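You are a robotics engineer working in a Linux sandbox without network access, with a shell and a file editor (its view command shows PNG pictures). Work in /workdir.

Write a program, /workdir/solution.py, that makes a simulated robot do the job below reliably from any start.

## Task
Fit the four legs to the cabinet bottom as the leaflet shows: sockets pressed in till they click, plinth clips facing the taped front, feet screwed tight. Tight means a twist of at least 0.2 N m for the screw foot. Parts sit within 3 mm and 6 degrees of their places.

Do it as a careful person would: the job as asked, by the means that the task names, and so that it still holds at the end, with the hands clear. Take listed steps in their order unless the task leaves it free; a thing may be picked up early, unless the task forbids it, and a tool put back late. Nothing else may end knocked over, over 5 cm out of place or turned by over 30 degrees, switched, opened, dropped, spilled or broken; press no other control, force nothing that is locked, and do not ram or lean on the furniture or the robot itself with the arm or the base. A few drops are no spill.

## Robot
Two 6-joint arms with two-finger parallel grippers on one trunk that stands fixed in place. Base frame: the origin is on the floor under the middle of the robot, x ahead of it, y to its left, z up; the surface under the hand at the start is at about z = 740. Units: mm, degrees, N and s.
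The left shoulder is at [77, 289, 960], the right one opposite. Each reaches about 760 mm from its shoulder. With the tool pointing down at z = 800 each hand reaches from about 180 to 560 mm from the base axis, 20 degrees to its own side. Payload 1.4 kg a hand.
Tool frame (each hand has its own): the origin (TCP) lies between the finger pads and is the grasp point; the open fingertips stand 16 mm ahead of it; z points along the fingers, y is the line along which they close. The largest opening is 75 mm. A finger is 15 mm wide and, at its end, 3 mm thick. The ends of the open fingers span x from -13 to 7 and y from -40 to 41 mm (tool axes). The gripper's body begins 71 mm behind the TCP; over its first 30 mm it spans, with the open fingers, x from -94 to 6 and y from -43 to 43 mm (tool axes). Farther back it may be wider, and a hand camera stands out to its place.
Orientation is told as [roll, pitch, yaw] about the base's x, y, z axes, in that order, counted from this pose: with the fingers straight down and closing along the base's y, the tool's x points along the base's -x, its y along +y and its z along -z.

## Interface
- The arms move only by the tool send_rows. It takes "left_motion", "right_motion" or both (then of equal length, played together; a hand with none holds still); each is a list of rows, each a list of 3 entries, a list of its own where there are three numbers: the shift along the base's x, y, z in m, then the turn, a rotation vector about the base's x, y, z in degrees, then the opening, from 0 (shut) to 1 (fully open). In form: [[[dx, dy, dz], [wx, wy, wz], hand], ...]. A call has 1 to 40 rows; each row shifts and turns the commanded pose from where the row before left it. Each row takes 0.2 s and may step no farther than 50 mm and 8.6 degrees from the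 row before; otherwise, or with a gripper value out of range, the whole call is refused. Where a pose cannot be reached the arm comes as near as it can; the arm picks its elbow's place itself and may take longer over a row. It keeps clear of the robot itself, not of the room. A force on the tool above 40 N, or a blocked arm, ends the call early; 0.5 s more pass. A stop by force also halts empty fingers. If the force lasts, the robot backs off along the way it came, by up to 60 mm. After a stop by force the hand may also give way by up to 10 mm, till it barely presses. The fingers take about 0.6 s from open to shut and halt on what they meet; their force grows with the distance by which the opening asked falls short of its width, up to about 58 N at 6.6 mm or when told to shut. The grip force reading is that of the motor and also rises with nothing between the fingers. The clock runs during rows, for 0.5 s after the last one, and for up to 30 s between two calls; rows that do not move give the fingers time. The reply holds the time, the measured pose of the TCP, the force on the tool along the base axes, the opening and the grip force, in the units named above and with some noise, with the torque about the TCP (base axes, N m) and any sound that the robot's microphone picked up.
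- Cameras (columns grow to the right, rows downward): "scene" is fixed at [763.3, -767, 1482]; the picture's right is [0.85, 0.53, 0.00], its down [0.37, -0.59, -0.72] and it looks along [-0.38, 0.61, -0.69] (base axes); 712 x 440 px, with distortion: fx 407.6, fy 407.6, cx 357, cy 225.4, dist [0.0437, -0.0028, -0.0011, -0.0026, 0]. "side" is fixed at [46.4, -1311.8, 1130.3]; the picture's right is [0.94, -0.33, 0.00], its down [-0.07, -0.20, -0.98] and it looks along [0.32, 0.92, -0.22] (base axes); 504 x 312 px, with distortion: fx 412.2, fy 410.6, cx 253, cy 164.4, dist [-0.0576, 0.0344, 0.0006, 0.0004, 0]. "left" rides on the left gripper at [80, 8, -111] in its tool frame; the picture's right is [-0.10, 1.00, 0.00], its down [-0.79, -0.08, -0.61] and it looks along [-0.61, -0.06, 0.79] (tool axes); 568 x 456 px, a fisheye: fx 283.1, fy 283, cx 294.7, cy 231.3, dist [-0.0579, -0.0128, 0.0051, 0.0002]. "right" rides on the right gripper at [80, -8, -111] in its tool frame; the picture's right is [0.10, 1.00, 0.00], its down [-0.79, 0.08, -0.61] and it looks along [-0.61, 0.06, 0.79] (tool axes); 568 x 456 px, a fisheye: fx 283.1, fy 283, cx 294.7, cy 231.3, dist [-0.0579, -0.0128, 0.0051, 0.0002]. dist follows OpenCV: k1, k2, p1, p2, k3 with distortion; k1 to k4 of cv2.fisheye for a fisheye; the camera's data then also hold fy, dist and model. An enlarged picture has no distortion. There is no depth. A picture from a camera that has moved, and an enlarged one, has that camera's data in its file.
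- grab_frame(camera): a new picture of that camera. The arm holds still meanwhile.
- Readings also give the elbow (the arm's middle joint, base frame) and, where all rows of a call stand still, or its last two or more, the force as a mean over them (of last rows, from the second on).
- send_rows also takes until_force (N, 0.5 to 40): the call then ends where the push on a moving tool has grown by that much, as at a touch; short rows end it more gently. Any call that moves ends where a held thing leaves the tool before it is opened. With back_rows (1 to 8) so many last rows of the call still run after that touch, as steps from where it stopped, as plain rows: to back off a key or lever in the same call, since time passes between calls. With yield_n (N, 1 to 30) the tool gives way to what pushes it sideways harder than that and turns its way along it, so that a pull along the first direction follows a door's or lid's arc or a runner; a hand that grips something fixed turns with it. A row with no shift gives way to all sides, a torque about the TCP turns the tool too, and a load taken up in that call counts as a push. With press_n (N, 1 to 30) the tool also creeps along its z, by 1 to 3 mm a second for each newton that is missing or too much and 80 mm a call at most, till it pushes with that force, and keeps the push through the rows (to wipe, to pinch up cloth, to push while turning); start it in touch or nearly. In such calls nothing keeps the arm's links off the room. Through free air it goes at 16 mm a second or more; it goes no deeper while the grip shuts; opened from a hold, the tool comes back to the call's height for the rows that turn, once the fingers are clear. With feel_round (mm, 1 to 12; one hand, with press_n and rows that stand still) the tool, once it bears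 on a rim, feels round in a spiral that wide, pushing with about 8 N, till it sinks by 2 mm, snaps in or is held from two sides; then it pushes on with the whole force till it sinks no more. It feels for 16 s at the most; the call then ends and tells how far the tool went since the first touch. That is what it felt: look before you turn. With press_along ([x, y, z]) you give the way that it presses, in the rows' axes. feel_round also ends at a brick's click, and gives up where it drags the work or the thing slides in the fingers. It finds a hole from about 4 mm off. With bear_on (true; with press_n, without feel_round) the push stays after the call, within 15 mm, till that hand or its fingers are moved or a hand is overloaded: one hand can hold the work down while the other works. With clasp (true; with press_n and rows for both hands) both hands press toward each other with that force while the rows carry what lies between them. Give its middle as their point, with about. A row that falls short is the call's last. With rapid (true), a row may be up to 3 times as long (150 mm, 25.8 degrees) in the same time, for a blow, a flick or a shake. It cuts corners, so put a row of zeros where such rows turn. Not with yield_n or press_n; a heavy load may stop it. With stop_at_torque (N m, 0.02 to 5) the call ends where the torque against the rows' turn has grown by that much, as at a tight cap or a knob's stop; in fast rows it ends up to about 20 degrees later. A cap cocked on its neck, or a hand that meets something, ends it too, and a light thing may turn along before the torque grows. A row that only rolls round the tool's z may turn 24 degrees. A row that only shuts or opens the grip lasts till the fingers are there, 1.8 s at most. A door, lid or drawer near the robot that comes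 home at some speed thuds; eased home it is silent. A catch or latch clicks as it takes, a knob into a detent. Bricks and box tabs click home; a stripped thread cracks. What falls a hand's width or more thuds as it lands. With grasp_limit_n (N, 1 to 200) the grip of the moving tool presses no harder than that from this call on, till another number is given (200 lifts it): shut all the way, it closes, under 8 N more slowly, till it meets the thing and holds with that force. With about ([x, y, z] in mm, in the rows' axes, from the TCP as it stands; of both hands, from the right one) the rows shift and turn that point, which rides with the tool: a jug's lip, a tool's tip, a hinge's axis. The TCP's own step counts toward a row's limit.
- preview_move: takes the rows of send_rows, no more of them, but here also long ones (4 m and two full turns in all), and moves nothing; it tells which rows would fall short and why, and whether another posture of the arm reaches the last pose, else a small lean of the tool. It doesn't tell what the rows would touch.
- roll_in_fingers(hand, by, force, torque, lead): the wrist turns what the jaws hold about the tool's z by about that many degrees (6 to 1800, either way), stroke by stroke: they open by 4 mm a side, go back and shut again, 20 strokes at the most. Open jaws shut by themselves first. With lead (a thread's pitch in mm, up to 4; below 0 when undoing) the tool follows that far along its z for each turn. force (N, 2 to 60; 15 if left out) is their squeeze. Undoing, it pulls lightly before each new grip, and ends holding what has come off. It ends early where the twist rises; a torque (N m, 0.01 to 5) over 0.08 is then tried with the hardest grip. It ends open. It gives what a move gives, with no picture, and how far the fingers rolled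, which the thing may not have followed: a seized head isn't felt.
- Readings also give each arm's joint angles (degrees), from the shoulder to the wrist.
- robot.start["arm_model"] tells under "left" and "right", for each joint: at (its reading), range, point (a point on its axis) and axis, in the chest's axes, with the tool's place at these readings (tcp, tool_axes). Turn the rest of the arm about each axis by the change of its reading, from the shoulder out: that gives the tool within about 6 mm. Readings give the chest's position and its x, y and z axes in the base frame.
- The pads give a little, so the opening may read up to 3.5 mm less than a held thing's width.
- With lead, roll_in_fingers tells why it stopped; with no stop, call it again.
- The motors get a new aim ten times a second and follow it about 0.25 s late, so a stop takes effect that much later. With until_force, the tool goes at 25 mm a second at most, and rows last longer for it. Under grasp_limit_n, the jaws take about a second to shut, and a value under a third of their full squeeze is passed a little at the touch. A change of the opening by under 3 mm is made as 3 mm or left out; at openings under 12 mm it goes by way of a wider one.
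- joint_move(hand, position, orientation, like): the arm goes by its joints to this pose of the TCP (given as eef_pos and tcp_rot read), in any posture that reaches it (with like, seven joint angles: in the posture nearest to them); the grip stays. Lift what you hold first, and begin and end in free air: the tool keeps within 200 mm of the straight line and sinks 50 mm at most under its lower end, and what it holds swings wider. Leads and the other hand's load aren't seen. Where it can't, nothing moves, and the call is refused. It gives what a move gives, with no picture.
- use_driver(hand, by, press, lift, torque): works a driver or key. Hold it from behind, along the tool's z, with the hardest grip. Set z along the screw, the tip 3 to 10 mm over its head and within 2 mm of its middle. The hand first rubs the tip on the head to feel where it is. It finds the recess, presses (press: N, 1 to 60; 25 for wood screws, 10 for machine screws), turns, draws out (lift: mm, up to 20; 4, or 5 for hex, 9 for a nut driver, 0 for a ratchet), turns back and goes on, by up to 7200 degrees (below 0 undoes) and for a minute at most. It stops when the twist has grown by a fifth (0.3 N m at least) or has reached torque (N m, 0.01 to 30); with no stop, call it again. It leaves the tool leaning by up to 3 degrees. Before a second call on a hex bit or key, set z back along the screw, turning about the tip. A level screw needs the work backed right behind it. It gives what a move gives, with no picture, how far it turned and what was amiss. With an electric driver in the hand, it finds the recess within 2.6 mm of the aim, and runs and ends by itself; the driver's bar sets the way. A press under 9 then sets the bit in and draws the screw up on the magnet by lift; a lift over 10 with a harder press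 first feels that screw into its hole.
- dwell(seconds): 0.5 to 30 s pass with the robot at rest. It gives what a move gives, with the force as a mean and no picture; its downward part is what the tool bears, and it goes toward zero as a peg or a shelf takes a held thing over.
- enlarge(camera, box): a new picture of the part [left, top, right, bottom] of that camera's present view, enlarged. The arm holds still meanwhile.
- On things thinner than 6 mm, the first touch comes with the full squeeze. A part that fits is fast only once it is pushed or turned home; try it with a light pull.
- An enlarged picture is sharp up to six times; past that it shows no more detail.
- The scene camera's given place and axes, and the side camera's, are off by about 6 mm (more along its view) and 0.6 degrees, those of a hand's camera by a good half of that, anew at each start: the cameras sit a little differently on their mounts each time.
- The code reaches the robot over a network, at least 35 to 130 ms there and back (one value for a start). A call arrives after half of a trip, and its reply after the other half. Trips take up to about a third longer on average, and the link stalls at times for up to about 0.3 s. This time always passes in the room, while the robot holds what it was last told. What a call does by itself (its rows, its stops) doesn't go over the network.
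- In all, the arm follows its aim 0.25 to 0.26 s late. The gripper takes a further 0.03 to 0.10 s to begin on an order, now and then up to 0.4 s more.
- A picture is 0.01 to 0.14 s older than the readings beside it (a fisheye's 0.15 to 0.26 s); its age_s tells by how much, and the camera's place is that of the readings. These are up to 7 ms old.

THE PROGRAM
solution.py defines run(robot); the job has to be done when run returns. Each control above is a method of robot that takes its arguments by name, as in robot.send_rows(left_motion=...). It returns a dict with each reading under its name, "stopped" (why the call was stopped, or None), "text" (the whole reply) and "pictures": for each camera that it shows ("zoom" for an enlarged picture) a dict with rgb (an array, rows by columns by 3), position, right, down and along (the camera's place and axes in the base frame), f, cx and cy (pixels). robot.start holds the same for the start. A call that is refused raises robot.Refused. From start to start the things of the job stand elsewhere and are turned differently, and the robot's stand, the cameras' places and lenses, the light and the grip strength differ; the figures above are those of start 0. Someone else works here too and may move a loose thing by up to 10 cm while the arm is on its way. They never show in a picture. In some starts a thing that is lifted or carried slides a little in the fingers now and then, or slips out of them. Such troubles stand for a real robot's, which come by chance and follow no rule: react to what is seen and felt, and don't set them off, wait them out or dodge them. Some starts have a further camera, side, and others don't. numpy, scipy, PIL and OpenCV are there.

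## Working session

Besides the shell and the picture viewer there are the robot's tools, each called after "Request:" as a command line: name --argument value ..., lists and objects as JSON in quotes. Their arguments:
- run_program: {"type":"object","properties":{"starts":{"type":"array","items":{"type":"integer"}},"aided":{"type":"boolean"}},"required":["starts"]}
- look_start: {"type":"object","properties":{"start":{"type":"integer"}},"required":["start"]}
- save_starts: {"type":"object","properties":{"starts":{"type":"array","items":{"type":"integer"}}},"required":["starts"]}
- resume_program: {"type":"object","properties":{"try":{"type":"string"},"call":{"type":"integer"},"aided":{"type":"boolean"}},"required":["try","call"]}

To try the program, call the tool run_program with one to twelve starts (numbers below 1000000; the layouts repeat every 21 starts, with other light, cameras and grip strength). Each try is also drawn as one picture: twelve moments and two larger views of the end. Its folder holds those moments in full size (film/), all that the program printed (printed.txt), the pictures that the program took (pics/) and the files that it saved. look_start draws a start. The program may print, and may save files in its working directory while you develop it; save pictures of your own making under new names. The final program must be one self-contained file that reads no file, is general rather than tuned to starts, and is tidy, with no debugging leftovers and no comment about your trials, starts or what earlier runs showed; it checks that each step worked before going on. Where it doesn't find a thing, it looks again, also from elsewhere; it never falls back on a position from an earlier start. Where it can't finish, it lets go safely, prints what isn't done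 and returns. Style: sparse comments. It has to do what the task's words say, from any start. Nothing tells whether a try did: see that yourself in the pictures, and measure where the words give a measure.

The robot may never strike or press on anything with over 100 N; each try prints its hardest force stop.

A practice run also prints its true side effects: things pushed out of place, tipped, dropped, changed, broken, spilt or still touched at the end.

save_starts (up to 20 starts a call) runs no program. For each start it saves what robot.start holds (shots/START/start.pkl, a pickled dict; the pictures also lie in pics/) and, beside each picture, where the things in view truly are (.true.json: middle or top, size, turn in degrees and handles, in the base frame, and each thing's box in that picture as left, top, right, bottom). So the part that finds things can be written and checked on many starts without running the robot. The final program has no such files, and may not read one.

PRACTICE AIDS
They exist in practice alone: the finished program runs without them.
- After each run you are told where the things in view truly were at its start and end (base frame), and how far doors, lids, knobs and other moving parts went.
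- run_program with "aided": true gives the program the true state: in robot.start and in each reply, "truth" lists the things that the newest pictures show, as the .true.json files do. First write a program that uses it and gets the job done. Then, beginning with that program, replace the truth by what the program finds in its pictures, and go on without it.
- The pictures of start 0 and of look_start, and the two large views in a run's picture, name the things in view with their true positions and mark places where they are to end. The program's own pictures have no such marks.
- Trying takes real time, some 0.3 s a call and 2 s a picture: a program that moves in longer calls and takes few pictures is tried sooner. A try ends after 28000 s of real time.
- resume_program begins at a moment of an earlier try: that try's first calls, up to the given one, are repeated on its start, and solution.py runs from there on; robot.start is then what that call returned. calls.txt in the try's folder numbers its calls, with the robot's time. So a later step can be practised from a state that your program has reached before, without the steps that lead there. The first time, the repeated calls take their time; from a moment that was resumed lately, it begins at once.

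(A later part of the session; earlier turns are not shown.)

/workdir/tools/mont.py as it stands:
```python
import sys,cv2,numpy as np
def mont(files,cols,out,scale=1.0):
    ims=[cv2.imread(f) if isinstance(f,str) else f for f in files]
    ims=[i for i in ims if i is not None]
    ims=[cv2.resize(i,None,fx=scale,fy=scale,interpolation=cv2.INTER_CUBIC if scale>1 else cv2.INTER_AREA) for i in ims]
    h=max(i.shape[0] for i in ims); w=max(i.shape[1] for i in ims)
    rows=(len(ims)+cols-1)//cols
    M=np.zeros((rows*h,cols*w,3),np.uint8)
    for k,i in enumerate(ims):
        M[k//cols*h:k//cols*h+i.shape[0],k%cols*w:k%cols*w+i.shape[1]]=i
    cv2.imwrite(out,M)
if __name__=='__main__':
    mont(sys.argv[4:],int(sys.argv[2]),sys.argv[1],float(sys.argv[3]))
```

Request:
run_program --starts '[83,84,85,86,89,92,94,96,97,99,103,122]' --aided false

```text
start 83: the program ran to its end; ended at 1318 s after 541 calls; force stops 0; side effects: none; picture: runs/033_start83/film.png
truly, at the start (base frame, mm): bottom panel middle [468.0, -2.0, 749.0], turned 4.0 degrees; leg tube middle [315.0, -294.0, 797.0], turned 52.0 degrees; leg tube middle [277.0, -214.0, 788.0], turned 164.0 degrees; leg tube middle [622.0, -343.0, 788.0], turned 26.0 degrees; leg tube middle [634.0, -280.0, 788.0], turned 37.0 degrees; plinth clip middle [335.0, 367.0, 759.0], turned 128.0 degrees; plinth clip middle [345.0, 285.0, 759.0], turned -94.0 degrees; leg socket middle [580.0, 383.0, 767.0], turned 42.0 degrees; leg socket middle [529.0, 286.0, 770.0], turned -42.0 degrees; leg socket middle [446.0, 373.0, 770.0], turned -94.0 degrees; leg socket middle [439.0, 278.0, 770.0], turned -94.0 degrees; screw foot middle [341.0, -360.0, 771.0], turned 0.0 degrees; screw foot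 middle [436.0, -464.0, 764.0], turned -177.0 degrees; screw foot middle [433.0, -354.0, 771.0], turned 23.0 degrees; screw foot middle [534.0, -391.0, 771.0], turned -90.0 degrees; leg board middle [435.0, -310.0, 749.0], turned -90.0 degrees
truly, at the end (base frame, mm): bottom panel middle [468.0, -2.0, 749.0], turned 4.0 degrees; leg tube middle [567.0, -99.0, 810.0], turned 6.0 degrees; leg tube middle [553.0, 108.0, 810.0], turned -114.0 degrees; leg tube middle [383.0, -112.0, 810.0], turned 2.0 degrees; leg tube middle [369.0, 95.0, 810.0], turned 124.0 degrees; plinth clip middle [568.0, -105.0, 796.0], turned 6.0 degrees; plinth clip middle [383.0, -118.0, 795.0], turned 4.0 degrees; leg socket middle [567.0, -100.0, 767.0], turned 4.0 degrees; leg socket middle [369.0, 95.0, 767.0], turned 4.0 degrees; leg socket middle [553.0, 108.0, 767.0], turned -176.0 degrees; leg socket middle [383.0, -112.0, 767.0], turned -176.0 degrees; screw foot middle [369.0, 95.0, 862.0], turned 8.0 degrees; screw foot middle [553.0, 108.0, 862.0], turned -18.0 degrees; screw foot middle [383.0, -112.0, 862.0], turned 71.0 degrees; screw foot middle [567.0, -99.0, 862.0], turned -55.0 degrees; socket board middle [450.0, 313.0, 750.0], turned -94.0 degrees
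All four legs are fitted.

start 84: the program ran to its end; ended at 1332 s after 554 calls; force stops 0; side effects: none; picture: runs/033_start84/film.png
truly, at the start (base frame, mm): bottom panel middle [453.0, 1.0, 749.0], turned 175.0 degrees; leg tube middle [432.0, -347.0, 797.0], turned -41.0 degrees; leg tube middle [278.0, -217.0, 788.0], turned -80.0 degrees; leg tube middle [639.0, -334.0, 756.0], turned -91.0 degrees; leg tube middle [651.0, -264.0, 756.0], turned 79.0 degrees; plinth clip middle [359.0, 352.0, 759.0], turned -81.0 degrees; plinth clip middle [373.0, 258.0, 759.0], turned -81.0 degrees; leg socket middle [549.0, 382.0, 770.0], turned -81.0 degrees; leg socket middle [564.0, 288.0, 770.0], turned -81.0 degrees; leg socket middle [452.0, 367.0, 770.0], turned -81.0 degrees; leg socket middle [461.0, 257.0, 770.0], turned 50.0 degrees; screw foot middle [306.0, -317.0, 771.0], turned 141.0 degrees; screw foot middle [391.0, -449.0, 764.0], turned -176.0 degrees; screw foot middle [504.0, -322.0, 771.0], turned 105.0 degrees; screw foot middle [526.0, -501.0, 762.0], turned -140.0 degrees; leg board middle [435.0, -310.0, 749.0], turned -90.0 degrees
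truly, at the end (base frame, mm): bottom panel middle [450.0, 2.0, 749.0], turned 175.0 degrees; leg tube middle [533.0, -109.0, 810.0], turned -62.0 degrees; leg tube middle [550.0, 98.0, 810.0], turned -7.0 degrees; leg tube middle [366.0, 113.0, 810.0], turned -65.0 degrees; leg tube middle [350.0, -94.0, 810.0], turned -4.0 degrees; plinth clip middle [367.0, 119.0, 795.0], turned 177.0 degrees; plinth clip middle [551.0, 103.0, 795.0], turned 176.0 degrees; leg socket middle [533.0, -109.0, 767.0], turned 175.0 degrees; leg socket middle [350.0, -94.0, 767.0], turned 175.0 degrees; leg socket middle [367.0, 113.0, 767.0], turned 175.0 degrees; leg socket middle [550.0, 98.0, 767.0], turned -5.0 degrees; screw foot middle [350.0, -94.0, 862.0], turned 119.0 degrees; screw foot middle [550.0, 98.0, 862.0], turned -16.0 degrees; screw foot middle [533.0, -109.0, 862.0], turned 150.0 degrees; screw foot middle [366.0, 113.0, 862.0], turned -46.0 degrees; leg board middle [435.0, -310.0, 749.0], turned -90.0 degrees
All four legs are fitted.

start 85: the program ran to its end; ended at 1317 s after 547 calls; force stops 0; side effects: none; picture: runs/033_start85/film.png
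truly, at the start (base frame, mm): bottom panel middle [462.0, -30.0, 749.0], turned -94.0 degrees; leg tube middle [276.0, -282.0, 788.0], turned 48.0 degrees; leg tube middle [281.0, -219.0, 788.0], turned 178.0 degrees; leg tube middle [546.0, -361.0, 797.0], turned -121.0 degrees; leg tube middle [626.0, -314.0, 788.0], turned 137.0 degrees; plinth clip middle [360.0, 391.0, 759.0], turned -106.0 degrees; plinth clip middle [334.0, 299.0, 759.0], turned -106.0 degrees; leg socket middle [546.0, 339.0, 770.0], turned -106.0 degrees; leg socket middle [539.0, 243.0, 770.0], turned 64.0 degrees; leg socket middle [447.0, 356.0, 770.0], turned -24.0 degrees; leg socket middle [426.0, 274.0, 770.0], turned -106.0 degrees; screw foot middle [365.0, -306.0, 771.0], turned -178.0 degrees; screw foot middle [501.0, -517.0, 762.0], turned 82.0 degrees; screw foot middle [468.0, -325.0, 771.0], turned -90.0 degrees; screw foot middle [392.0, -468.0, 764.0], turned 166.0 degrees; socket board middle [443.0, 305.0, 750.0], turned -106.0 degrees
truly, at the end (base frame, mm): bottom panel middle [462.0, -30.0, 749.0], turned -94.0 degrees; leg tube middle [365.0, 70.0, 810.0], turned 25.0 degrees; leg tube middle [573.0, 54.0, 810.0], turned -153.0 degrees; leg tube middle [558.0, -129.0, 810.0], turned -94.0 degrees; leg tube middle [351.0, -113.0, 810.0], turned -155.0 degrees; plinth clip middle [360.0, 70.0, 795.0], turned -95.0 degrees; plinth clip middle [346.0, -113.0, 796.0], turned -96.0 degrees; leg socket middle [351.0, -113.0, 767.0], turned -94.0 degrees; leg socket middle [573.0, 54.0, 767.0], turned 86.0 degrees; leg socket middle [365.0, 70.0, 767.0], turned -94.0 degrees; leg socket middle [559.0, -129.0, 767.0], turned -94.0 degrees; screw foot middle [352.0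, -113.0, 862.0], turned 160.0 degrees; screw foot middle [558.0, -129.0, 862.0], turned 140.0 degrees; screw foot middle [365.0, 70.0, 862.0], turned 15.0 degrees; screw foot middle [573.0, 54.0, 862.0], turned -47.0 degrees; leg board middle [435.0, -310.0, 749.0], turned -90.0 degrees
socket at (-92, -104): it lies differently in the fingers.
All four legs are fitted.

start 86: the program ran to its end; ended at 1325 s after 575 calls; force stops 0; side effects: none; picture: runs/033_start86/film.png
truly, at the start (base frame, mm): bottom panel middle [511.0, 45.0, 749.0], turned 173.0 degrees; leg tube middle [455.0, -265.0, 797.0], turned -65.0 degrees; leg tube middle [453.0, -195.0, 797.0], turned -90.0 degrees; leg tube middle [517.0, -195.0, 797.0], turned -90.0 degrees; leg tube middle [682.0, -250.0, 788.0], turned -10.0 degrees; plinth clip middle [401.0, 430.0, 759.0], turned -97.0 degrees; plinth clip middle [388.0, 336.0, 759.0], turned -97.0 degrees; leg socket middle [592.0, 405.0, 770.0], turned -97.0 degrees; leg socket middle [579.0, 311.0, 770.0], turned -97.0 degrees; leg socket middle [494.0, 418.0, 770.0], turned -97.0 degrees; leg socket middle [471.0, 315.0, 770.0], turned -35.0 degrees; screw foot middle [386.0, -275.0, 771.0], turned -90.0 degrees; screw foot middle [470.0, -425.0, 762.0], turned 37.0 degrees; screw foot middle [518.0, -275.0, 771.0], turned -90.0 degrees; screw foot middle [579.0, -430.0, 762.0], turned -60.0 degrees; socket board middle [495.0, 357.0, 750.0], turned -97.0 degrees
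truly, at the end (base frame, mm): bottom panel middle [511.0, 45.0, 749.0], turned 173.0 degrees; leg tube middle [433.0, 160.0, 810.0], turned -68.0 degrees; leg tube middle [615.0, 137.0, 810.0], turned -69.0 degrees; leg tube middle [589.0, -69.0, 810.0], turned -64.0 degrees; leg tube middle [406.0, -46.0, 810.0], turned -7.0 degrees; plinth clip middle [616.0, 143.0, 795.0], turned 172.0 degrees; plinth clip middle [433.0, 166.0, 795.0], turned 173.0 degrees; leg socket middle [406.0, -46.0, 767.0], turned 173.0 degrees; leg socket middle [589.0, -69.0, 767.0], turned 173.0 degrees; leg socket middle [615.0, 137.0, 767.0], turned 173.0 degrees; leg socket middle [432.0, 160.0, 767.0], turned 173.0 degrees; screw foot middle [615.0, 137.0, 862.0], turned -29.0 degrees; screw foot middle [406.0, -46.0, 862.0], turned 111.0 degrees; screw foot middle [433.0, 160.0, 862.0], turned -39.0 degrees; screw foot middle [589.0, -69.0, 862.0], turned -12.0 degrees; socket board middle [495.0, 357.0, 750.0], turned -97.0 degrees
socket at (92, 104): it is not where it was.
All four legs are fitted.

start 89: the program ran to its end; ended at 1342 s after 563 calls; force stops 0; side effects: none; picture: runs/033_start89/film.png
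truly, at the start (base frame, mm): bottom panel middle [495.0, 54.0, 749.0], turned -74.0 degrees; leg tube middle [389.0, -195.0, 797.0], turned -90.0 degrees; leg tube middle [330.0, -220.0, 788.0], turned 85.0 degrees; leg tube middle [437.0, -265.0, 797.0], turned -70.0 degrees; leg tube middle [679.0, -199.0, 788.0], turned -135.0 degrees; plinth clip middle [385.0, 415.0, 759.0], turned -83.0 degrees; plinth clip middle [397.0, 321.0, 759.0], turned -83.0 degrees; leg socket middle [576.0, 439.0, 770.0], turned -83.0 degrees; leg socket middle [588.0, 345.0, 770.0], turned -83.0 degrees; leg socket middle [479.0, 427.0, 770.0], turned -83.0 degrees; leg socket middle [491.0, 333.0, 770.0], turned -83.0 degrees; screw foot middle [362.0, -300.0, 771.0], turned 140.0 degrees; screw foot middle [462.0, -449.0, 762.0], turned 92.0 degrees; screw foot middle [518.0, -275.0, 771.0], turned -90.0 degrees; screw foot middle [524.0, -403.0, 764.0], turned -24.0 degrees; socket board middle [494.0, 368.0, 750.0], turned -83.0 degrees
truly, at the end (base frame, mm): bottom panel middle [494.0, 53.0, 749.0], turned -74.0 degrees; leg tube middle [569.0, 170.0, 810.0], turned -73.0 degrees; leg tube middle [619.0, -8.0, 810.0], turned 108.0 degrees; leg tube middle [419.0, -65.0, 810.0], turned -76.0 degrees; leg tube middle [369.0, 113.0, 810.0], turned -75.0 degrees; plinth clip middle [414.0, -66.0, 795.0], turned -75.0 degrees; plinth clip middle [363.0, 112.0, 796.0], turned -75.0 degrees; leg socket middle [369.0, 113.0, 767.0], turned 106.0 degrees; leg socket middle [419.0, -65.0, 767.0], turned -74.0 degrees; leg socket middle [569.0, 169.0, 767.0], turned -74.0 degrees; leg socket middle [619.0, -8.0, 767.0], turned -74.0 degrees; screw foot middle [568.0, 170.0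, 862.0], turned -155.0 degrees; screw foot middle [419.0, -65.0, 862.0], turned 146.0 degrees; screw foot middle [619.0, -8.0, 862.0], turned -18.0 degrees; screw foot middle [369.0, 113.0, 862.0], turned 121.0 degrees; socket board middle [494.0, 368.0, 750.0], turned -83.0 degrees
All four legs are fitted.

start 92: the program ran to its end; ended at 1378 s after 601 calls; force stops 0; side effects: none; picture: runs/033_start92/film.png
truly, at the start (base frame, mm): bottom panel middle [490.0, 49.0, 749.0], turned 8.0 degrees; leg tube middle [389.0, -195.0, 797.0], turned -90.0 degrees; leg tube middle [453.0, -195.0, 797.0], turned -90.0 degrees; leg tube middle [642.0, -273.0, 788.0], turned -174.0 degrees; leg tube middle [581.0, -195.0, 797.0], turned -90.0 degrees; plinth clip middle [377.0, 412.0, 759.0], turned -82.0 degrees; plinth clip middle [390.0, 318.0, 759.0], turned -82.0 degrees; leg socket middle [568.0, 438.0, 770.0], turned -82.0 degrees; leg socket middle [581.0, 344.0, 770.0], turned -82.0 degrees; leg socket middle [471.0, 425.0, 770.0], turned -82.0 degrees; leg socket middle [484.0, 330.0, 770.0], turned -82.0 degrees; screw foot middle [361.0, -311.0, 771.0], turned -157.0 degrees; screw foot middle [472.0, -405.0, 764.0], turned -153.0 degrees; screw foot middle [518.0, -275.0, 771.0], turned -90.0 degrees; screw foot middle [593.0, -355.0, 771.0], turned 21.0 degrees; socket board middle [487.0, 366.0, 750.0], turned -82.0 degrees
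truly, at the end (base frame, mm): bottom panel middle [490.0, 49.0, 749.0], turned 7.0 degrees; leg tube middle [568.0, 164.0, 810.0], turned -54.0 degrees; leg tube middle [412.0, -65.0, 810.0], turned -53.0 degrees; leg tube middle [385.0, 141.0, 810.0], turned -114.0 degrees; leg tube middle [595.0, -42.0, 810.0], turned -111.0 degrees; plinth clip middle [595.0, -48.0, 795.0], turned 8.0 degrees; plinth clip middle [413.0, -71.0, 796.0], turned 8.0 degrees; leg socket middle [386.0, 141.0, 767.0], turned -173.0 degrees; leg socket middle [412.0, -65.0, 767.0], turned -173.0 degrees; leg socket middle [595.0, -42.0, 767.0], turned -173.0 degrees; leg socket middle [568.0, 164.0, 767.0], turned -173.0 degrees; screw foot middle [568.0, 164.0, 862.0], turned -108.0 degrees; screw foot middle [595.0, -42.0, 862.0], turned 28.0 degrees; screw foot middle [412.0, -65.0, 862.0], turned -49.0 degrees; screw foot middle [385.0, 141.0, 862.0], turned 94.0 degrees; socket board middle [487.0, 366.0, 750.0], turned -82.0 degrees
All four legs are fitted.

start 94: the program ran to its end; ended at 1288 s after 534 calls; force stops 0; side effects: none; picture: runs/033_start94/film.png
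truly, at the start (base frame, mm): bottom panel middle [433.0, -17.0, 749.0], turned -84.0 degrees; leg tube middle [276.0, -225.0, 788.0], turned -112.0 degrees; leg tube middle [402.0, -293.0, 797.0], turned 100.0 degrees; leg tube middle [630.0, -363.0, 788.0], turned 35.0 degrees; leg tube middle [639.0, -258.0, 756.0], turned 90.0 degrees; plinth clip middle [337.0, 361.0, 759.0], turned -85.0 degrees; plinth clip middle [345.0, 266.0, 759.0], turned -85.0 degrees; leg socket middle [529.0, 377.0, 770.0], turned -85.0 degrees; leg socket middle [537.0, 282.0, 770.0], turned -85.0 degrees; leg socket middle [432.0, 369.0, 770.0], turned -85.0 degrees; leg socket middle [439.0, 274.0, 770.0], turned -85.0 degrees; screw foot middle [336.0, -325.0, 771.0], turned -90.0 degrees; screw foot middle [392.0, -450.0, 762.0], turned 169.0 degrees; screw foot middle [468.0, -325.0, 771.0], turned -90.0 degrees; screw foot middle [530.0, -428.0, 771.0], turned -82.0 degrees; socket board middle [444.0, 310.0, 750.0], turned -85.0 degrees
truly, at the end (base frame, mm): bottom panel middle [433.0, -17.0, 749.0], turned -85.0 degrees; leg tube middle [527.0, 84.0, 810.0], turned -85.0 degrees; leg tube middle [545.0, -99.0, 810.0], turned 153.0 degrees; leg tube middle [338.0, -119.0, 810.0], turned 157.0 degrees; leg tube middle [320.0, 64.0, 810.0], turned -24.0 degrees; plinth clip middle [314.0, 64.0, 796.0], turned -85.0 degrees; plinth clip middle [332.0, -118.0, 795.0], turned -87.0 degrees; leg socket middle [320.0, 64.0, 767.0], turned -85.0 degrees; leg socket middle [338.0, -119.0, 767.0], turned -85.0 degrees; leg socket middle [527.0, 84.0, 767.0], turned -85.0 degrees; leg socket middle [545.0, -99.0, 767.0], turned -85.0 degrees; screw foot middle [319.0, 64.0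, 862.0], turned -67.0 degrees; screw foot middle [338.0, -119.0, 862.0], turned -92.0 degrees; screw foot middle [527.0, 84.0, 862.0], turned -70.0 degrees; screw foot middle [545.0, -99.0, 862.0], turned -38.0 degrees; leg board middle [435.0, -310.0, 749.0], turned -90.0 degrees
All four legs are fitted.

start 96: the program ran to its end; ended at 1269 s after 538 calls; force stops 0; side effects: none; picture: runs/033_start96/film.png
truly, at the start (base frame, mm): bottom panel middle [484.0, -45.0, 749.0], turned -82.0 degrees; leg tube middle [389.0, -295.0, 797.0], turned -90.0 degrees; leg tube middle [327.0, -415.0, 788.0], turned 9.0 degrees; leg tube middle [640.0, -372.0, 788.0], turned 53.0 degrees; leg tube middle [678.0, -305.0, 788.0], turned 72.0 degrees; plinth clip middle [415.0, 307.0, 759.0], turned -86.0 degrees; plinth clip middle [422.0, 212.0, 759.0], turned -86.0 degrees; leg socket middle [608.0, 320.0, 770.0], turned -86.0 degrees; leg socket middle [614.0, 226.0, 770.0], turned -86.0 degrees; leg socket middle [510.0, 314.0, 770.0], turned -86.0 degrees; leg socket middle [516.0, 219.0, 770.0], turned -86.0 degrees; screw foot middle [386.0, -375.0, 771.0], turned -90.0 degrees; screw foot middle [478.0, -473.0, 771.0], turned 136.0 degrees; screw foot middle [510.0, -355.0, 771.0], turned 126.0 degrees; screw foot middle [594.0, -473.0, 771.0], turned -5.0 degrees; leg board middle [485.0, -360.0, 749.0], turned -90.0 degrees
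truly, at the end (base frame, mm): bottom panel middle [484.0, -45.0, 749.0], turned -82.0 degrees; leg tube middle [600.0, -121.0, 810.0], turned -19.0 degrees; leg tube middle [393.0, -151.0, 810.0], turned -24.0 degrees; leg tube middle [573.0, 61.0, 810.0], turned 97.0 degrees; leg tube middle [367.0, 31.0, 810.0], turned 160.0 degrees; plinth clip middle [361.0, 31.0, 796.0], turned -83.0 degrees; plinth clip middle [387.0, -152.0, 795.0], turned -82.0 degrees; leg socket middle [600.0, -121.0, 767.0], turned -82.0 degrees; leg socket middle [367.0, 31.0, 767.0], turned -82.0 degrees; leg socket middle [393.0, -151.0, 767.0], turned -82.0 degrees; leg socket middle [573.0, 61.0, 767.0], turned -82.0 degrees; screw foot middle [394.0, -151.0, 862.0], turned -73.0 degrees; screw foot middle [573.0, 61.0, 862.0], turned -174.0 degrees; screw foot middle [600.0, -121.0, 862.0], turned 149.0 degrees; screw foot middle [367.0, 31.0, 862.0], turned 76.0 degrees; leg board middle [485.0, -360.0, 749.0], turned -90.0 degrees
All four legs are fitted.

start 97: the program ran to its end; ended at 1357 s after 581 calls; force stops 0; side effects: none; picture: runs/033_start97/film.png
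truly, at the start (base frame, mm): bottom panel middle [535.0, 52.0, 749.0], turned -104.0 degrees; leg tube middle [389.0, -195.0, 797.0], turned -90.0 degrees; leg tube middle [535.0, -311.0, 797.0], turned -97.0 degrees; leg tube middle [484.0, -252.0, 797.0], turned 9.0 degrees; leg tube middle [678.0, -206.0, 788.0], turned -136.0 degrees; plinth clip middle [387.0, 405.0, 759.0], turned -85.0 degrees; plinth clip middle [395.0, 310.0, 759.0], turned -85.0 degrees; leg socket middle [579.0, 423.0, 770.0], turned -85.0 degrees; leg socket middle [587.0, 328.0, 770.0], turned -85.0 degrees; leg socket middle [481.0, 414.0, 770.0], turned -85.0 degrees; leg socket middle [490.0, 319.0, 770.0], turned -85.0 degrees; screw foot middle [386.0, -275.0, 771.0], turned -90.0 degrees; screw foot middle [452.0, -341.0, 771.0], turned -90.0 degrees; screw foot middle [646.0, -313.0, 764.0], turned -121.0 degrees; screw foot middle [560.0, -468.0, 762.0], turned -88.0 degrees; socket board middle [494.0, 355.0, 750.0], turned -85.0 degrees
truly, at the end (base frame, mm): bottom panel middle [534.0, 52.0, 749.0], turned -103.0 degrees; leg tube middle [655.0, 117.0, 810.0], turned -41.0 degrees; leg tube middle [613.0, -62.0, 810.0], turned -101.0 degrees; leg tube middle [453.0, 165.0, 810.0], turned 14.0 degrees; leg tube middle [411.0, -14.0, 810.0], turned -103.0 degrees; plinth clip middle [448.0, 166.0, 795.0], turned -104.0 degrees; plinth clip middle [406.0, -13.0, 796.0], turned -103.0 degrees; leg socket middle [613.0, -62.0, 767.0], turned -103.0 degrees; leg socket middle [656.0, 117.0, 767.0], turned -103.0 degrees; leg socket middle [411.0, -14.0, 767.0], turned -103.0 degrees; leg socket middle [453.0, 165.0, 767.0], turned -103.0 degrees; screw foot middle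 [655.0, 117.0, 862.0], turned -18.0 degrees; screw foot middle [453.0, 165.0, 862.0], turned -96.0 degrees; screw foot middle [411.0, -14.0, 862.0], turned -156.0 degrees; screw foot middle [612.0, -61.0, 863.0], turned -25.0 degrees; socket board middle [494.0, 355.0, 750.0], turned -85.0 degrees
All four legs are fitted.

start 99: the program ran to its end; ended at 1390 s after 595 calls; force stops 0; side effects: none; picture: runs/033_start99/film.png
truly, at the start (base frame, mm): bottom panel middle [521.0, -3.0, 749.0], turned -82.0 degrees; leg tube middle [389.0, -245.0, 797.0], turned -90.0 degrees; leg tube middle [453.0, -245.0, 797.0], turned -90.0 degrees; leg tube middle [517.0, -245.0, 797.0], turned -90.0 degrees; leg tube middle [682.0, -231.0, 756.0], turned -93.0 degrees; plinth clip middle [410.0, 350.0, 759.0], turned -82.0 degrees; plinth clip middle [423.0, 256.0, 759.0], turned -82.0 degrees; leg socket middle [601.0, 378.0, 770.0], turned -82.0 degrees; leg socket middle [610.0, 270.0, 770.0], turned 52.0 degrees; leg socket middle [504.0, 364.0, 770.0], turned -82.0 degrees; leg socket middle [517.0, 270.0, 770.0], turned -82.0 degrees; screw foot middle [363.0, -318.0, 771.0], turned 61.0 degrees; screw foot middle [452.0, -391.0, 771.0], turned -90.0 degrees; screw foot middle [561.0, -345.0, 771.0], turned 113.0 degrees; screw foot middle [587.0, -478.0, 762.0], turned 123.0 degrees; leg board middle [485.0, -310.0, 749.0], turned -90.0 degrees
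truly, at the end (base frame, mm): bottom panel middle [521.0, -2.0, 749.0], turned -82.0 degrees; leg tube middle [636.0, -79.0, 810.0], turned -143.0 degrees; leg tube middle [611.0, 103.0, 810.0], turned -22.0 degrees; leg tube middle [431.0, -107.0, 810.0], turned -84.0 degrees; leg tube middle [406.0, 75.0, 810.0], turned -81.0 degrees; plinth clip middle [401.0, 73.0, 796.0], turned -82.0 degrees; plinth clip middle [425.0, -107.0, 796.0], turned -85.0 degrees; leg socket middle [431.0, -108.0, 767.0], turned -82.0 degrees; leg socket middle [406.0, 75.0, 767.0], turned -82.0 degrees; leg socket middle [612.0, 103.0, 767.0], turned -82.0 degrees; leg socket middle [636.0, -80.0, 767.0], turned -82.0 degrees; screw foot middle [611.0, 103.0, 862.0], turned 120.0 degrees; screw foot middle [431.0, -107.0, 862.0], turned -17.0 degrees; screw foot middle [406.0, 75.0, 862.0], turned -173.0 degrees; screw foot middle [636.0, -79.0, 862.0], turned 167.0 degrees; leg board middle [485.0, -310.0, 749.0], turned -90.0 degrees
All four legs are fitted.

start 103: the program ran to its end; ended at 1266 s after 544 calls; force stops 0; side effects: none; picture: runs/033_start103/film.png
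truly, at the start (base frame, mm): bottom panel middle [421.0, -10.0, 749.0], turned -178.0 degrees; leg tube middle [227.0, -237.0, 788.0], turned -117.0 degrees; leg tube middle [353.0, -245.0, 797.0], turned -90.0 degrees; leg tube middle [227.0, -293.0, 788.0], turned -177.0 degrees; leg tube middle [582.0, -245.0, 756.0], turned -95.0 degrees; plinth clip middle [308.0, 370.0, 759.0], turned -97.0 degrees; plinth clip middle [297.0, 275.0, 759.0], turned -97.0 degrees; leg socket middle [500.0, 346.0, 770.0], turned -97.0 degrees; leg socket middle [488.0, 252.0, 770.0], turned -97.0 degrees; leg socket middle [402.0, 358.0, 770.0], turned -97.0 degrees; leg socket middle [391.0, 264.0, 770.0], turned -97.0 degrees; screw foot middle [264.0, -383.0, 771.0], turned -37.0 degrees; screw foot middle [352.0, -391.0, 771.0], turned -90.0 degrees; screw foot middle [418.0, -325.0, 771.0], turned -90.0 degrees; screw foot middle [451.0, -456.0, 764.0], turned 178.0 degrees; leg board middle [385.0, -310.0, 749.0], turned -90.0 degrees
truly, at the end (base frame, mm): bottom panel middle [420.0, -10.0, 749.0], turned -178.0 degrees; leg tube middle [509.0, 97.0, 810.0], turned 0.0 degrees; leg tube middle [516.0, -111.0, 810.0], turned -117.0 degrees; leg tube middle [332.0, -117.0, 810.0], turned -119.0 degrees; leg tube middle [325.0, 91.0, 810.0], turned 122.0 degrees; plinth clip middle [509.0, 102.0, 795.0], turned -178.0 degrees; plinth clip middle [325.0, 96.0, 796.0], turned -179.0 degrees; leg socket middle [516.0, -111.0, 767.0], turned -178.0 degrees; leg socket middle [332.0, -117.0, 767.0], turned -178.0 degrees; leg socket middle [509.0, 97.0, 767.0], turned -178.0 degrees; leg socket middle [325.0, 90.0, 767.0], turned -178.0 degrees; screw foot middle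 [325.0, 91.0, 862.0], turned 132.0 degrees; screw foot middle [332.0, -117.0, 862.0], turned 10.0 degrees; screw foot middle [516.0, -111.0, 862.0], turned -1.0 degrees; screw foot middle [509.0, 97.0, 862.0], turned -31.0 degrees; socket board middle [403.0, 298.0, 750.0], turned -97.0 degrees
All four legs are fitted.

start 122: the program ran to its end; ended at 1725 s after 719 calls; force stops 0; side effects: none; picture: runs/033_start122/film.png
truly, at the start (base frame, mm): bottom panel middle [535.0, 11.0, 749.0], turned -93.0 degrees; leg tube middle [396.0, -249.0, 797.0], turned -6.0 degrees; leg tube middle [503.0, -245.0, 797.0], turned -90.0 degrees; leg tube middle [439.0, -379.0, 797.0], turned 179.0 degrees; leg tube middle [714.0, -170.0, 788.0], turned 52.0 degrees; plinth clip middle [460.0, 379.0, 759.0], turned -97.0 degrees; plinth clip middle [448.0, 285.0, 759.0], turned -97.0 degrees; leg socket middle [702.0, 363.0, 763.0], turned -106.0 degrees; leg socket middle [668.0, 232.0, 767.0], turned -59.0 degrees; leg socket middle [554.0, 367.0, 770.0], turned -97.0 degrees; leg socket middle [542.0, 272.0, 770.0], turned -97.0 degrees; screw foot middle [637.0, -341.0, 771.0], turned 5.0 degrees; screw foot middle [518.0, -451.0, 762.0], turned 130.0 degrees; screw foot middle [550.0, -330.0, 771.0], turned 26.0 degrees; screw foot middle [615.0, -519.0, 762.0], turned -72.0 degrees; socket board middle [554.0, 306.0, 750.0], turned -97.0 degrees
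truly, at the end (base frame, mm): bottom panel middle [557.0, -25.0, 749.0], turned -76.0 degrees; leg tube middle [634.0, 89.0, 810.0], turned 43.0 degrees; leg tube middle [680.0, -89.0, 810.0], turned -73.0 degrees; leg tube middle [434.0, 38.0, 810.0], turned -136.0 degrees; leg tube middle [478.0, -140.0, 810.0], turned 44.0 degrees; plinth clip middle [473.0, -142.0, 796.0], turned -78.0 degrees; plinth clip middle [429.0, 36.0, 796.0], turned -76.0 degrees; leg socket middle [478.0, -140.0, 767.0], turned -76.0 degrees; leg socket middle [433.0, 38.0, 767.0], turned -76.0 degrees; leg socket middle [635.0, 89.0, 767.0], turned -76.0 degrees; leg socket middle [680.0, -89.0, 767.0], turned -76.0 degrees; screw foot middle [680.0, -89.0, 862.0], turned 51.0 degrees; screw foot middle [634.0, 89.0, 862.0], turned -175.0 degrees; screw foot middle [434.0, 38.0, 862.0], turned 88.0 degrees; screw foot middle [478.0, -140.0, 862.0], turned -13.0 degrees; leg board middle [535.0, -310.0, 749.0], turned -90.0 degrees
All four legs are fitted.
```

```bash
cd /workdir; cp solution.py /tmp/solution_033.py; rm -rf /tmp/src_033; cp -r src /tmp/src_033; for d in runs/033_*; do echo "== $d"; cat $d/printed.txt; done; ls runs/033_start122 runs/033_start122/film; ls runs/033_start122/pics | wc -l; head -5 runs/033_start122/calls.txt; grep -v "send_rows\|grab_frame\|enlarge" runs/033_start122/calls.txt | head
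```

```text
== runs/033_start103
All four legs are fitted.
== runs/033_start122
All four legs are fitted.
== runs/033_start83
All four legs are fitted.
== runs/033_start84
All four legs are fitted.
== runs/033_start85
socket at (-92, -104): it lies differently in the fingers.
All four legs are fitted.
== runs/033_start86
socket at (92, 104): it is not where it was.
All four legs are fitted.
== runs/033_start89
All four legs are fitted.
== runs/033_start92
All four legs are fitted.
== runs/033_start94
All four legs are fitted.
== runs/033_start96
All four legs are fitted.
== runs/033_start97
All four legs are fitted.
== runs/033_start99
All four legs are fitted.
runs/033_start122:
calls.txt
film
film.png
pics
printed.txt
solution.py

runs/033_start122/film:
00_0s.png
01_43s.png
02_118s.png
03_176s.png
04_250s.png
05_407s.png
06_563s.png
07_867s.png
08_1018s.png
09_1190s.png
10_1475s.png
11_1725s.png
268
1 2.3 s send_rows
2 5.9 s send_rows
3 6.0 s grab_frame
4 12.9 s send_rows
5 13.0 s grab_frame
```

View /workdir/runs/033_start122/film.png

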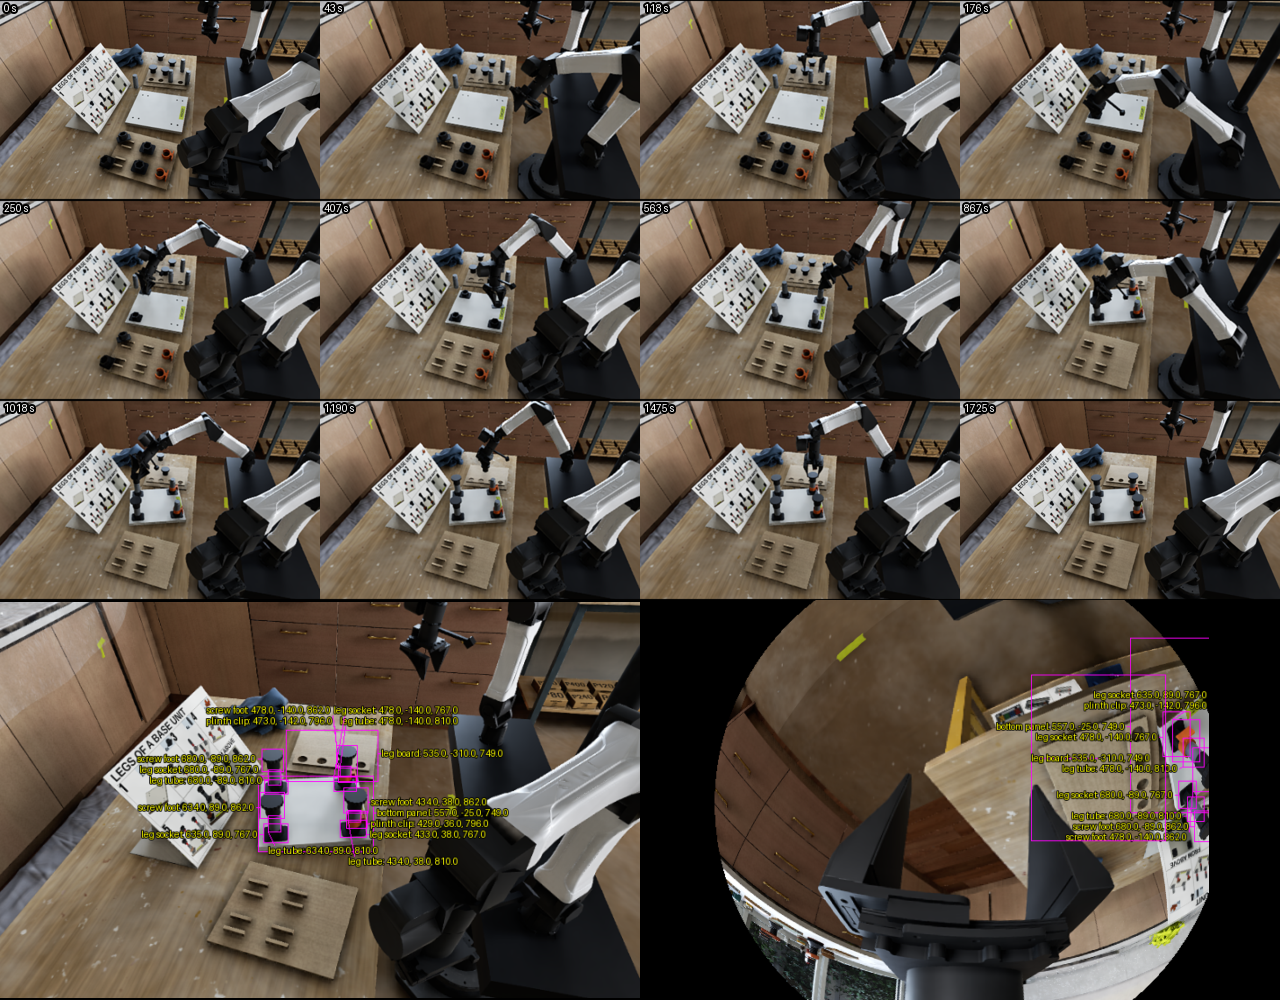

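```bash
cd /workdir && sed -n 68,130p runs/033_start122/calls.txt | tr '\n' ';'; ls runs/033_start122/pics | grep png | sed -n 34,60p | tr '\n' ' '; python3 tools/mont.py /tmp/m.png 2 1 runs/033_start122/film/02_118s.png runs/033_start122/film/03_176s.png runs/033_start122/film/04_250s.png runs/033_start122/film/05_407s.png
```

```text
68 147.6 s grab_frame;69 150.1 s send_rows;70 150.1 s grab_frame;71 157.6 s send_rows;72 161.2 s send_rows;73 161.3 s grab_frame;74 165.0 s send_rows;75 165.1 s enlarge;76 166.5 s send_rows;77 167.7 s send_rows;78 169.9 s send_rows;79 171.1 s send_rows;80 172.6 s send_rows;81 176.1 s send_rows;82 176.2 s grab_frame;83 177.8 s send_rows;84 179.6 s send_rows;85 180.9 s send_rows;86 184.5 s send_rows;87 187.5 s send_rows;88 187.6 s enlarge;89 197.6 s send_rows;90 197.7 s enlarge;91 204.9 s send_rows;92 206.1 s send_rows;93 208.1 s send_rows;94 209.3 s send_rows;95 210.7 s send_rows;96 224.6 s send_rows;97 224.7 s enlarge;98 226.2 s send_rows;99 227.3 s send_rows;100 228.9 s send_rows;101 231.9 s send_rows;102 236.6 s send_rows;103 241.4 s send_rows;104 241.5 s enlarge;105 244.2 s send_rows;106 245.4 s send_rows;107 247.0 s send_rows;108 250.0 s send_rows;109 250.1 s grab_frame;110 251.7 s send_rows;111 252.9 s send_rows;112 254.1 s send_rows;113 255.2 s send_rows;114 256.4 s send_rows;115 258.4 s send_rows;116 259.8 s send_rows;117 263.3 s send_rows;118 266.3 s send_rows;119 266.4 s enlarge;120 275.5 s send_rows;121 280.2 s send_rows;122 280.2 s enlarge;123 281.7 s send_rows;124 282.9 s send_rows;125 285.1 s send_rows;126 286.8 s send_rows;127 288.4 s send_rows;128 301.7 s send_rows;129 301.7 s enlarge;130 303.1 s send_rows;078_right.png 080_right.png 083_right.png 085_right.png 087_right.png 091_left.png 093_zoom.png 102_left.png 109_zoom.png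 112_zoom.png 121_zoom.png 129_zoom.png 135_right.png 146_zoom.png 150_zoom.png 158_zoom.png 164_zoom.png 171_left.png 178_zoom.png 181_zoom.png 183_zoom.png 191_zoom.png 200_zoom.png 207_right.png 216_zoom.png 219_zoom.png 228_zoom.png 
```

View /tmp/m.png

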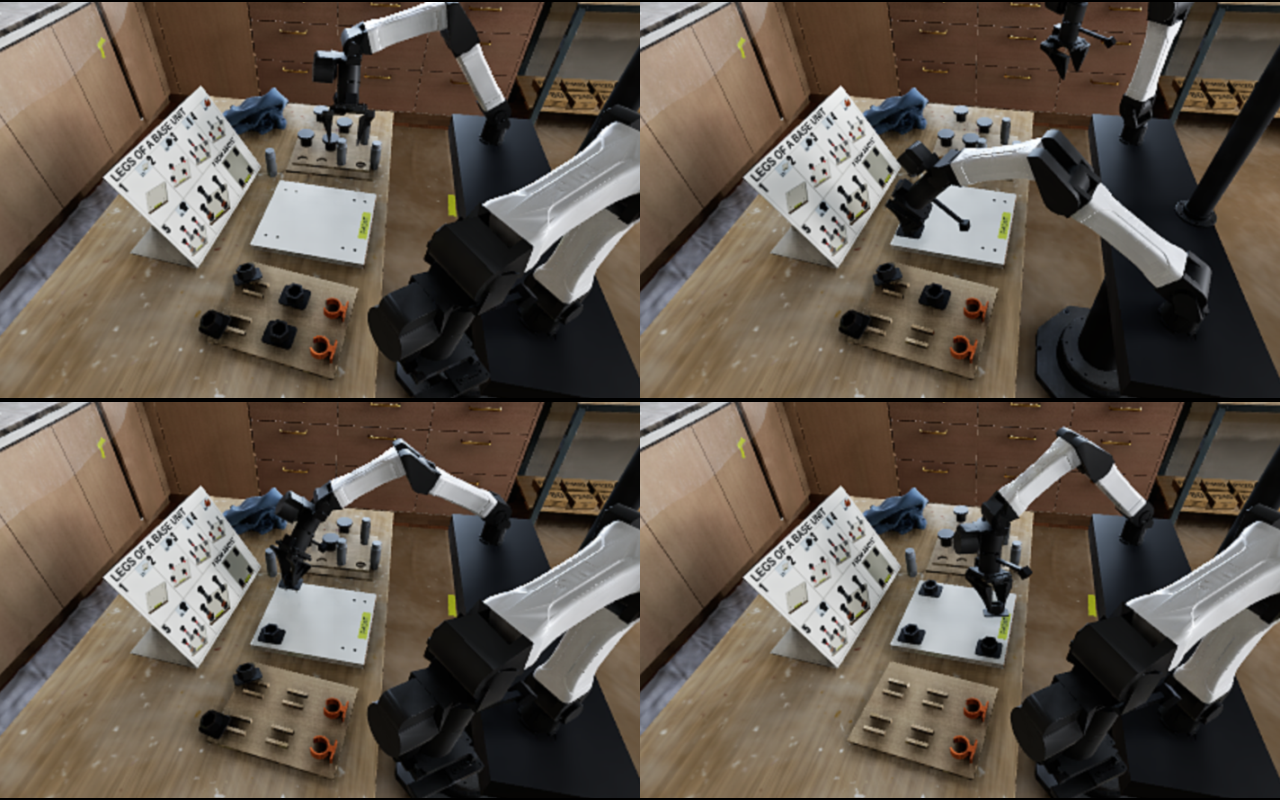

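```bash
cd /workdir && python3 tools/mont.py /tmp/m.png 2 1 runs/033_start122/film/06_563s.png runs/033_start122/film/07_867s.png runs/033_start122/film/08_1018s.png runs/033_start122/film/09_1190s.png; grep -v send_rows runs/033_start122/calls.txt | awk '$1>180' | tr '\n' ';'; echo; ls runs/033_start122/pics | grep png | sed -n 60,140p | tr '\n' ' '
```

```text
181 432.5 s enlarge;184 445.1 s enlarge;192 458.1 s enlarge;203 473.7 s enlarge;206 482.2 s enlarge;213 493.2 s enlarge;223 507.6 s enlarge;225 512.1 s enlarge;231 523.8 s enlarge;237 533.4 s enlarge;239 538.0 s enlarge;245 549.0 s enlarge;254 562.8 s enlarge;257 570.6 s enlarge;263 580.4 s enlarge;273 602.6 s enlarge;275 607.1 s enlarge;281 618.0 s enlarge;289 631.7 s enlarge;292 641.7 s enlarge;300 657.0 s enlarge;306 672.5 s enlarge;314 685.2 s enlarge;320 693.5 s enlarge;327 703.4 s enlarge;334 714.0 s enlarge;336 717.4 s enlarge;338 720.2 s grab_frame;340 724.8 s enlarge;342 728.5 s enlarge;403 915.5 s enlarge;406 924.3 s enlarge;413 935.9 s enlarge;421 946.4 s enlarge;423 949.9 s enlarge;425 952.7 s enlarge;507 1179.1 s enlarge;509 1183.0 s enlarge;515 1193.6 s enlarge;522 1202.7 s enlarge;524 1206.0 s enlarge;527 1214.2 s enlarge;571 1360.4 s enlarge;574 1368.3 s enlarge;581 1380.6 s enlarge;590 1392.7 s enlarge;592 1395.9 s enlarge;594 1400.5 s enlarge;639 1547.0 s enlarge;641 1549.4 s grab_frame;643 1552.4 s enlarge;648 1569.3 s enlarge;651 1573.1 s enlarge;655 1586.2 s enlarge;658 1596.3 s enlarge;661 1599.7 s enlarge;663 1601.2 s enlarge;665 1602.8 s enlarge;667 1604.3 s enlarge;670 1611.0 s enlarge;673 1619.2 s enlarge;676 1628.4 s enlarge;679 1631.9 s enlarge;681 1633.9 s enlarge;683 1635.9 s enlarge;686 1644.7 s enlarge;689 1655.3 s enlarge;692 1659.0 s enlarge;694 1661.0 s enlarge;696 1663.0 s enlarge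;698 1664.6 s enlarge;702 1680.2 s enlarge;707 1698.6 s enlarge;710 1701.9 s enlarge;712 1703.7 s enlarge;714 1705.5 s enlarge;718 1720.8 s enlarge;
228_zoom.png 239_zoom.png 243_zoom.png 250_zoom.png 261_zoom.png 263_zoom.png 269_zoom.png 276_zoom.png 278_zoom.png 284_zoom.png 294_zoom.png 297_zoom.png 303_zoom.png 314_zoom.png 316_zoom.png 322_zoom.png 331_zoom.png 334_zoom.png 342_zoom.png 349_zoom.png 357_zoom.png 363_zoom.png 371_zoom.png 378_zoom.png 380_zoom.png 382_left.png 384_zoom.png 386_zoom.png 452_zoom.png 455_zoom.png 462_zoom.png 470_zoom.png 472_zoom.png 474_zoom.png 560_zoom.png 562_zoom.png 569_zoom.png 576_zoom.png 578_zoom.png 581_zoom.png 627_zoom.png 630_zoom.png 637_zoom.png 646_zoom.png 649_zoom.png 651_zoom.png 697_zoom.png 699_right.png 701_zoom.png 707_zoom.png 710_zoom.png 714_zoom.png 717_zoom.png 720_zoom.png 722_zoom.png 724_zoom.png 726_zoom.png 729_zoom.png 732_zoom.png 735_zoom.png 738_zoom.png 740_zoom.png 742_zoom.png 746_zoom.png 749_zoom.png 752_zoom.png 754_zoom.png 756_zoom.png 758_zoom.png 762_zoom.png 767_zoom.png 770_zoom.png 772_zoom.png 774_zoom.png 778_zoom.png 
```

View /tmp/m.png

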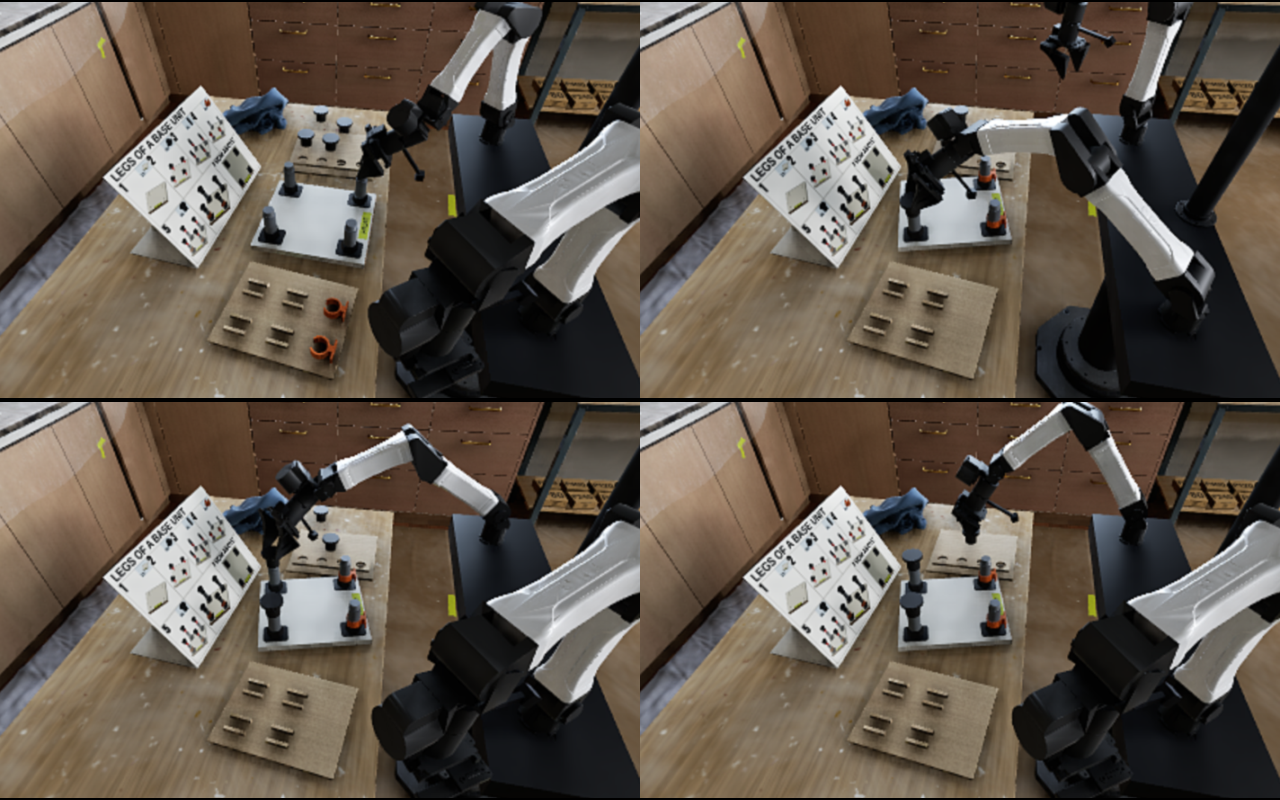

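```bash
cd /workdir && sed -n 306,345p runs/033_start122/calls.txt | tr '\n' ';'; P=runs/033_start122/pics; python3 tools/mont.py /tmp/m.png 4 0.6 $P/349_zoom.png $P/357_zoom.png $P/363_zoom.png $P/371_zoom.png $P/378_zoom.png $P/380_zoom.png $P/382_left.png $P/384_zoom.png; for n in 363_zoom 371_zoom 378_zoom 380_zoom; do cat $P/$n.json | cut -c1-400; echo; done
```

```text
306 672.5 s enlarge;307 675.4 s send_rows;308 676.5 s send_rows;309 677.7 s send_rows;310 679.9 s send_rows;311 681.1 s send_rows;312 682.5 s send_rows;313 685.1 s send_rows;314 685.2 s enlarge;315 686.5 s send_rows;316 688.3 s send_rows;317 689.7 s send_rows;318 691.9 s send_rows;319 693.5 s send_rows;320 693.5 s enlarge;321 696.1 s send_rows;322 697.2 s send_rows;323 698.4 s send_rows;324 699.8 s send_rows;325 702.0 s send_rows;326 703.4 s send_rows;327 703.4 s enlarge;328 706.2 s send_rows;329 707.4 s send_rows;330 708.6 s send_rows;331 710.0 s send_rows;332 712.1 s send_rows;333 713.9 s send_rows;334 714.0 s enlarge;335 717.4 s send_rows;336 717.4 s enlarge;337 720.1 s send_rows;338 720.2 s grab_frame;339 724.8 s send_rows;340 724.8 s enlarge;341 728.5 s send_rows;342 728.5 s enlarge;343 729.8 s send_rows;344 730.9 s send_rows;345 732.9 s send_rows;{"position": [550.7, 194.3, 906.9], "right": [0.7396, 0.671, 0.0536], "down": [-0.0275, -0.0494, 0.9984], "along": [0.6725, -0.7398, -0.0181], "f": 402.5, "cx": 282.9, "cy": 543.4, "age_s": 0.193}

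{"position": [552.9, 202.1, 908.4], "right": [0.772, 0.6311, 0.0757], "down": [-0.0361, -0.0752, 0.9966], "along": [0.6346, -0.772, -0.0353], "f": 424.4, "cx": 281.3, "cy": 550.2, "age_s": 0.209}

{"position": [542.2, 192.9, 904.6], "right": [0.6828, 0.7305, 0.0048], "down": [0.0124, -0.0182, 0.9998], "along": [0.7304, -0.6826, -0.0215], "f": 430.8, "cx": 279.8, "cy": 549.2, "age_s": 0.19}

{"position": [537.7, 189.8, 953.7], "right": [0.6017, 0.7983, -0.0272], "down": [0.0186, 0.0201, 0.9996], "along": [0.7985, -0.602, -0.0027], "f": 637.8, "cx": 319.8, "cy": 687.2, "age_s": 0.203}
```

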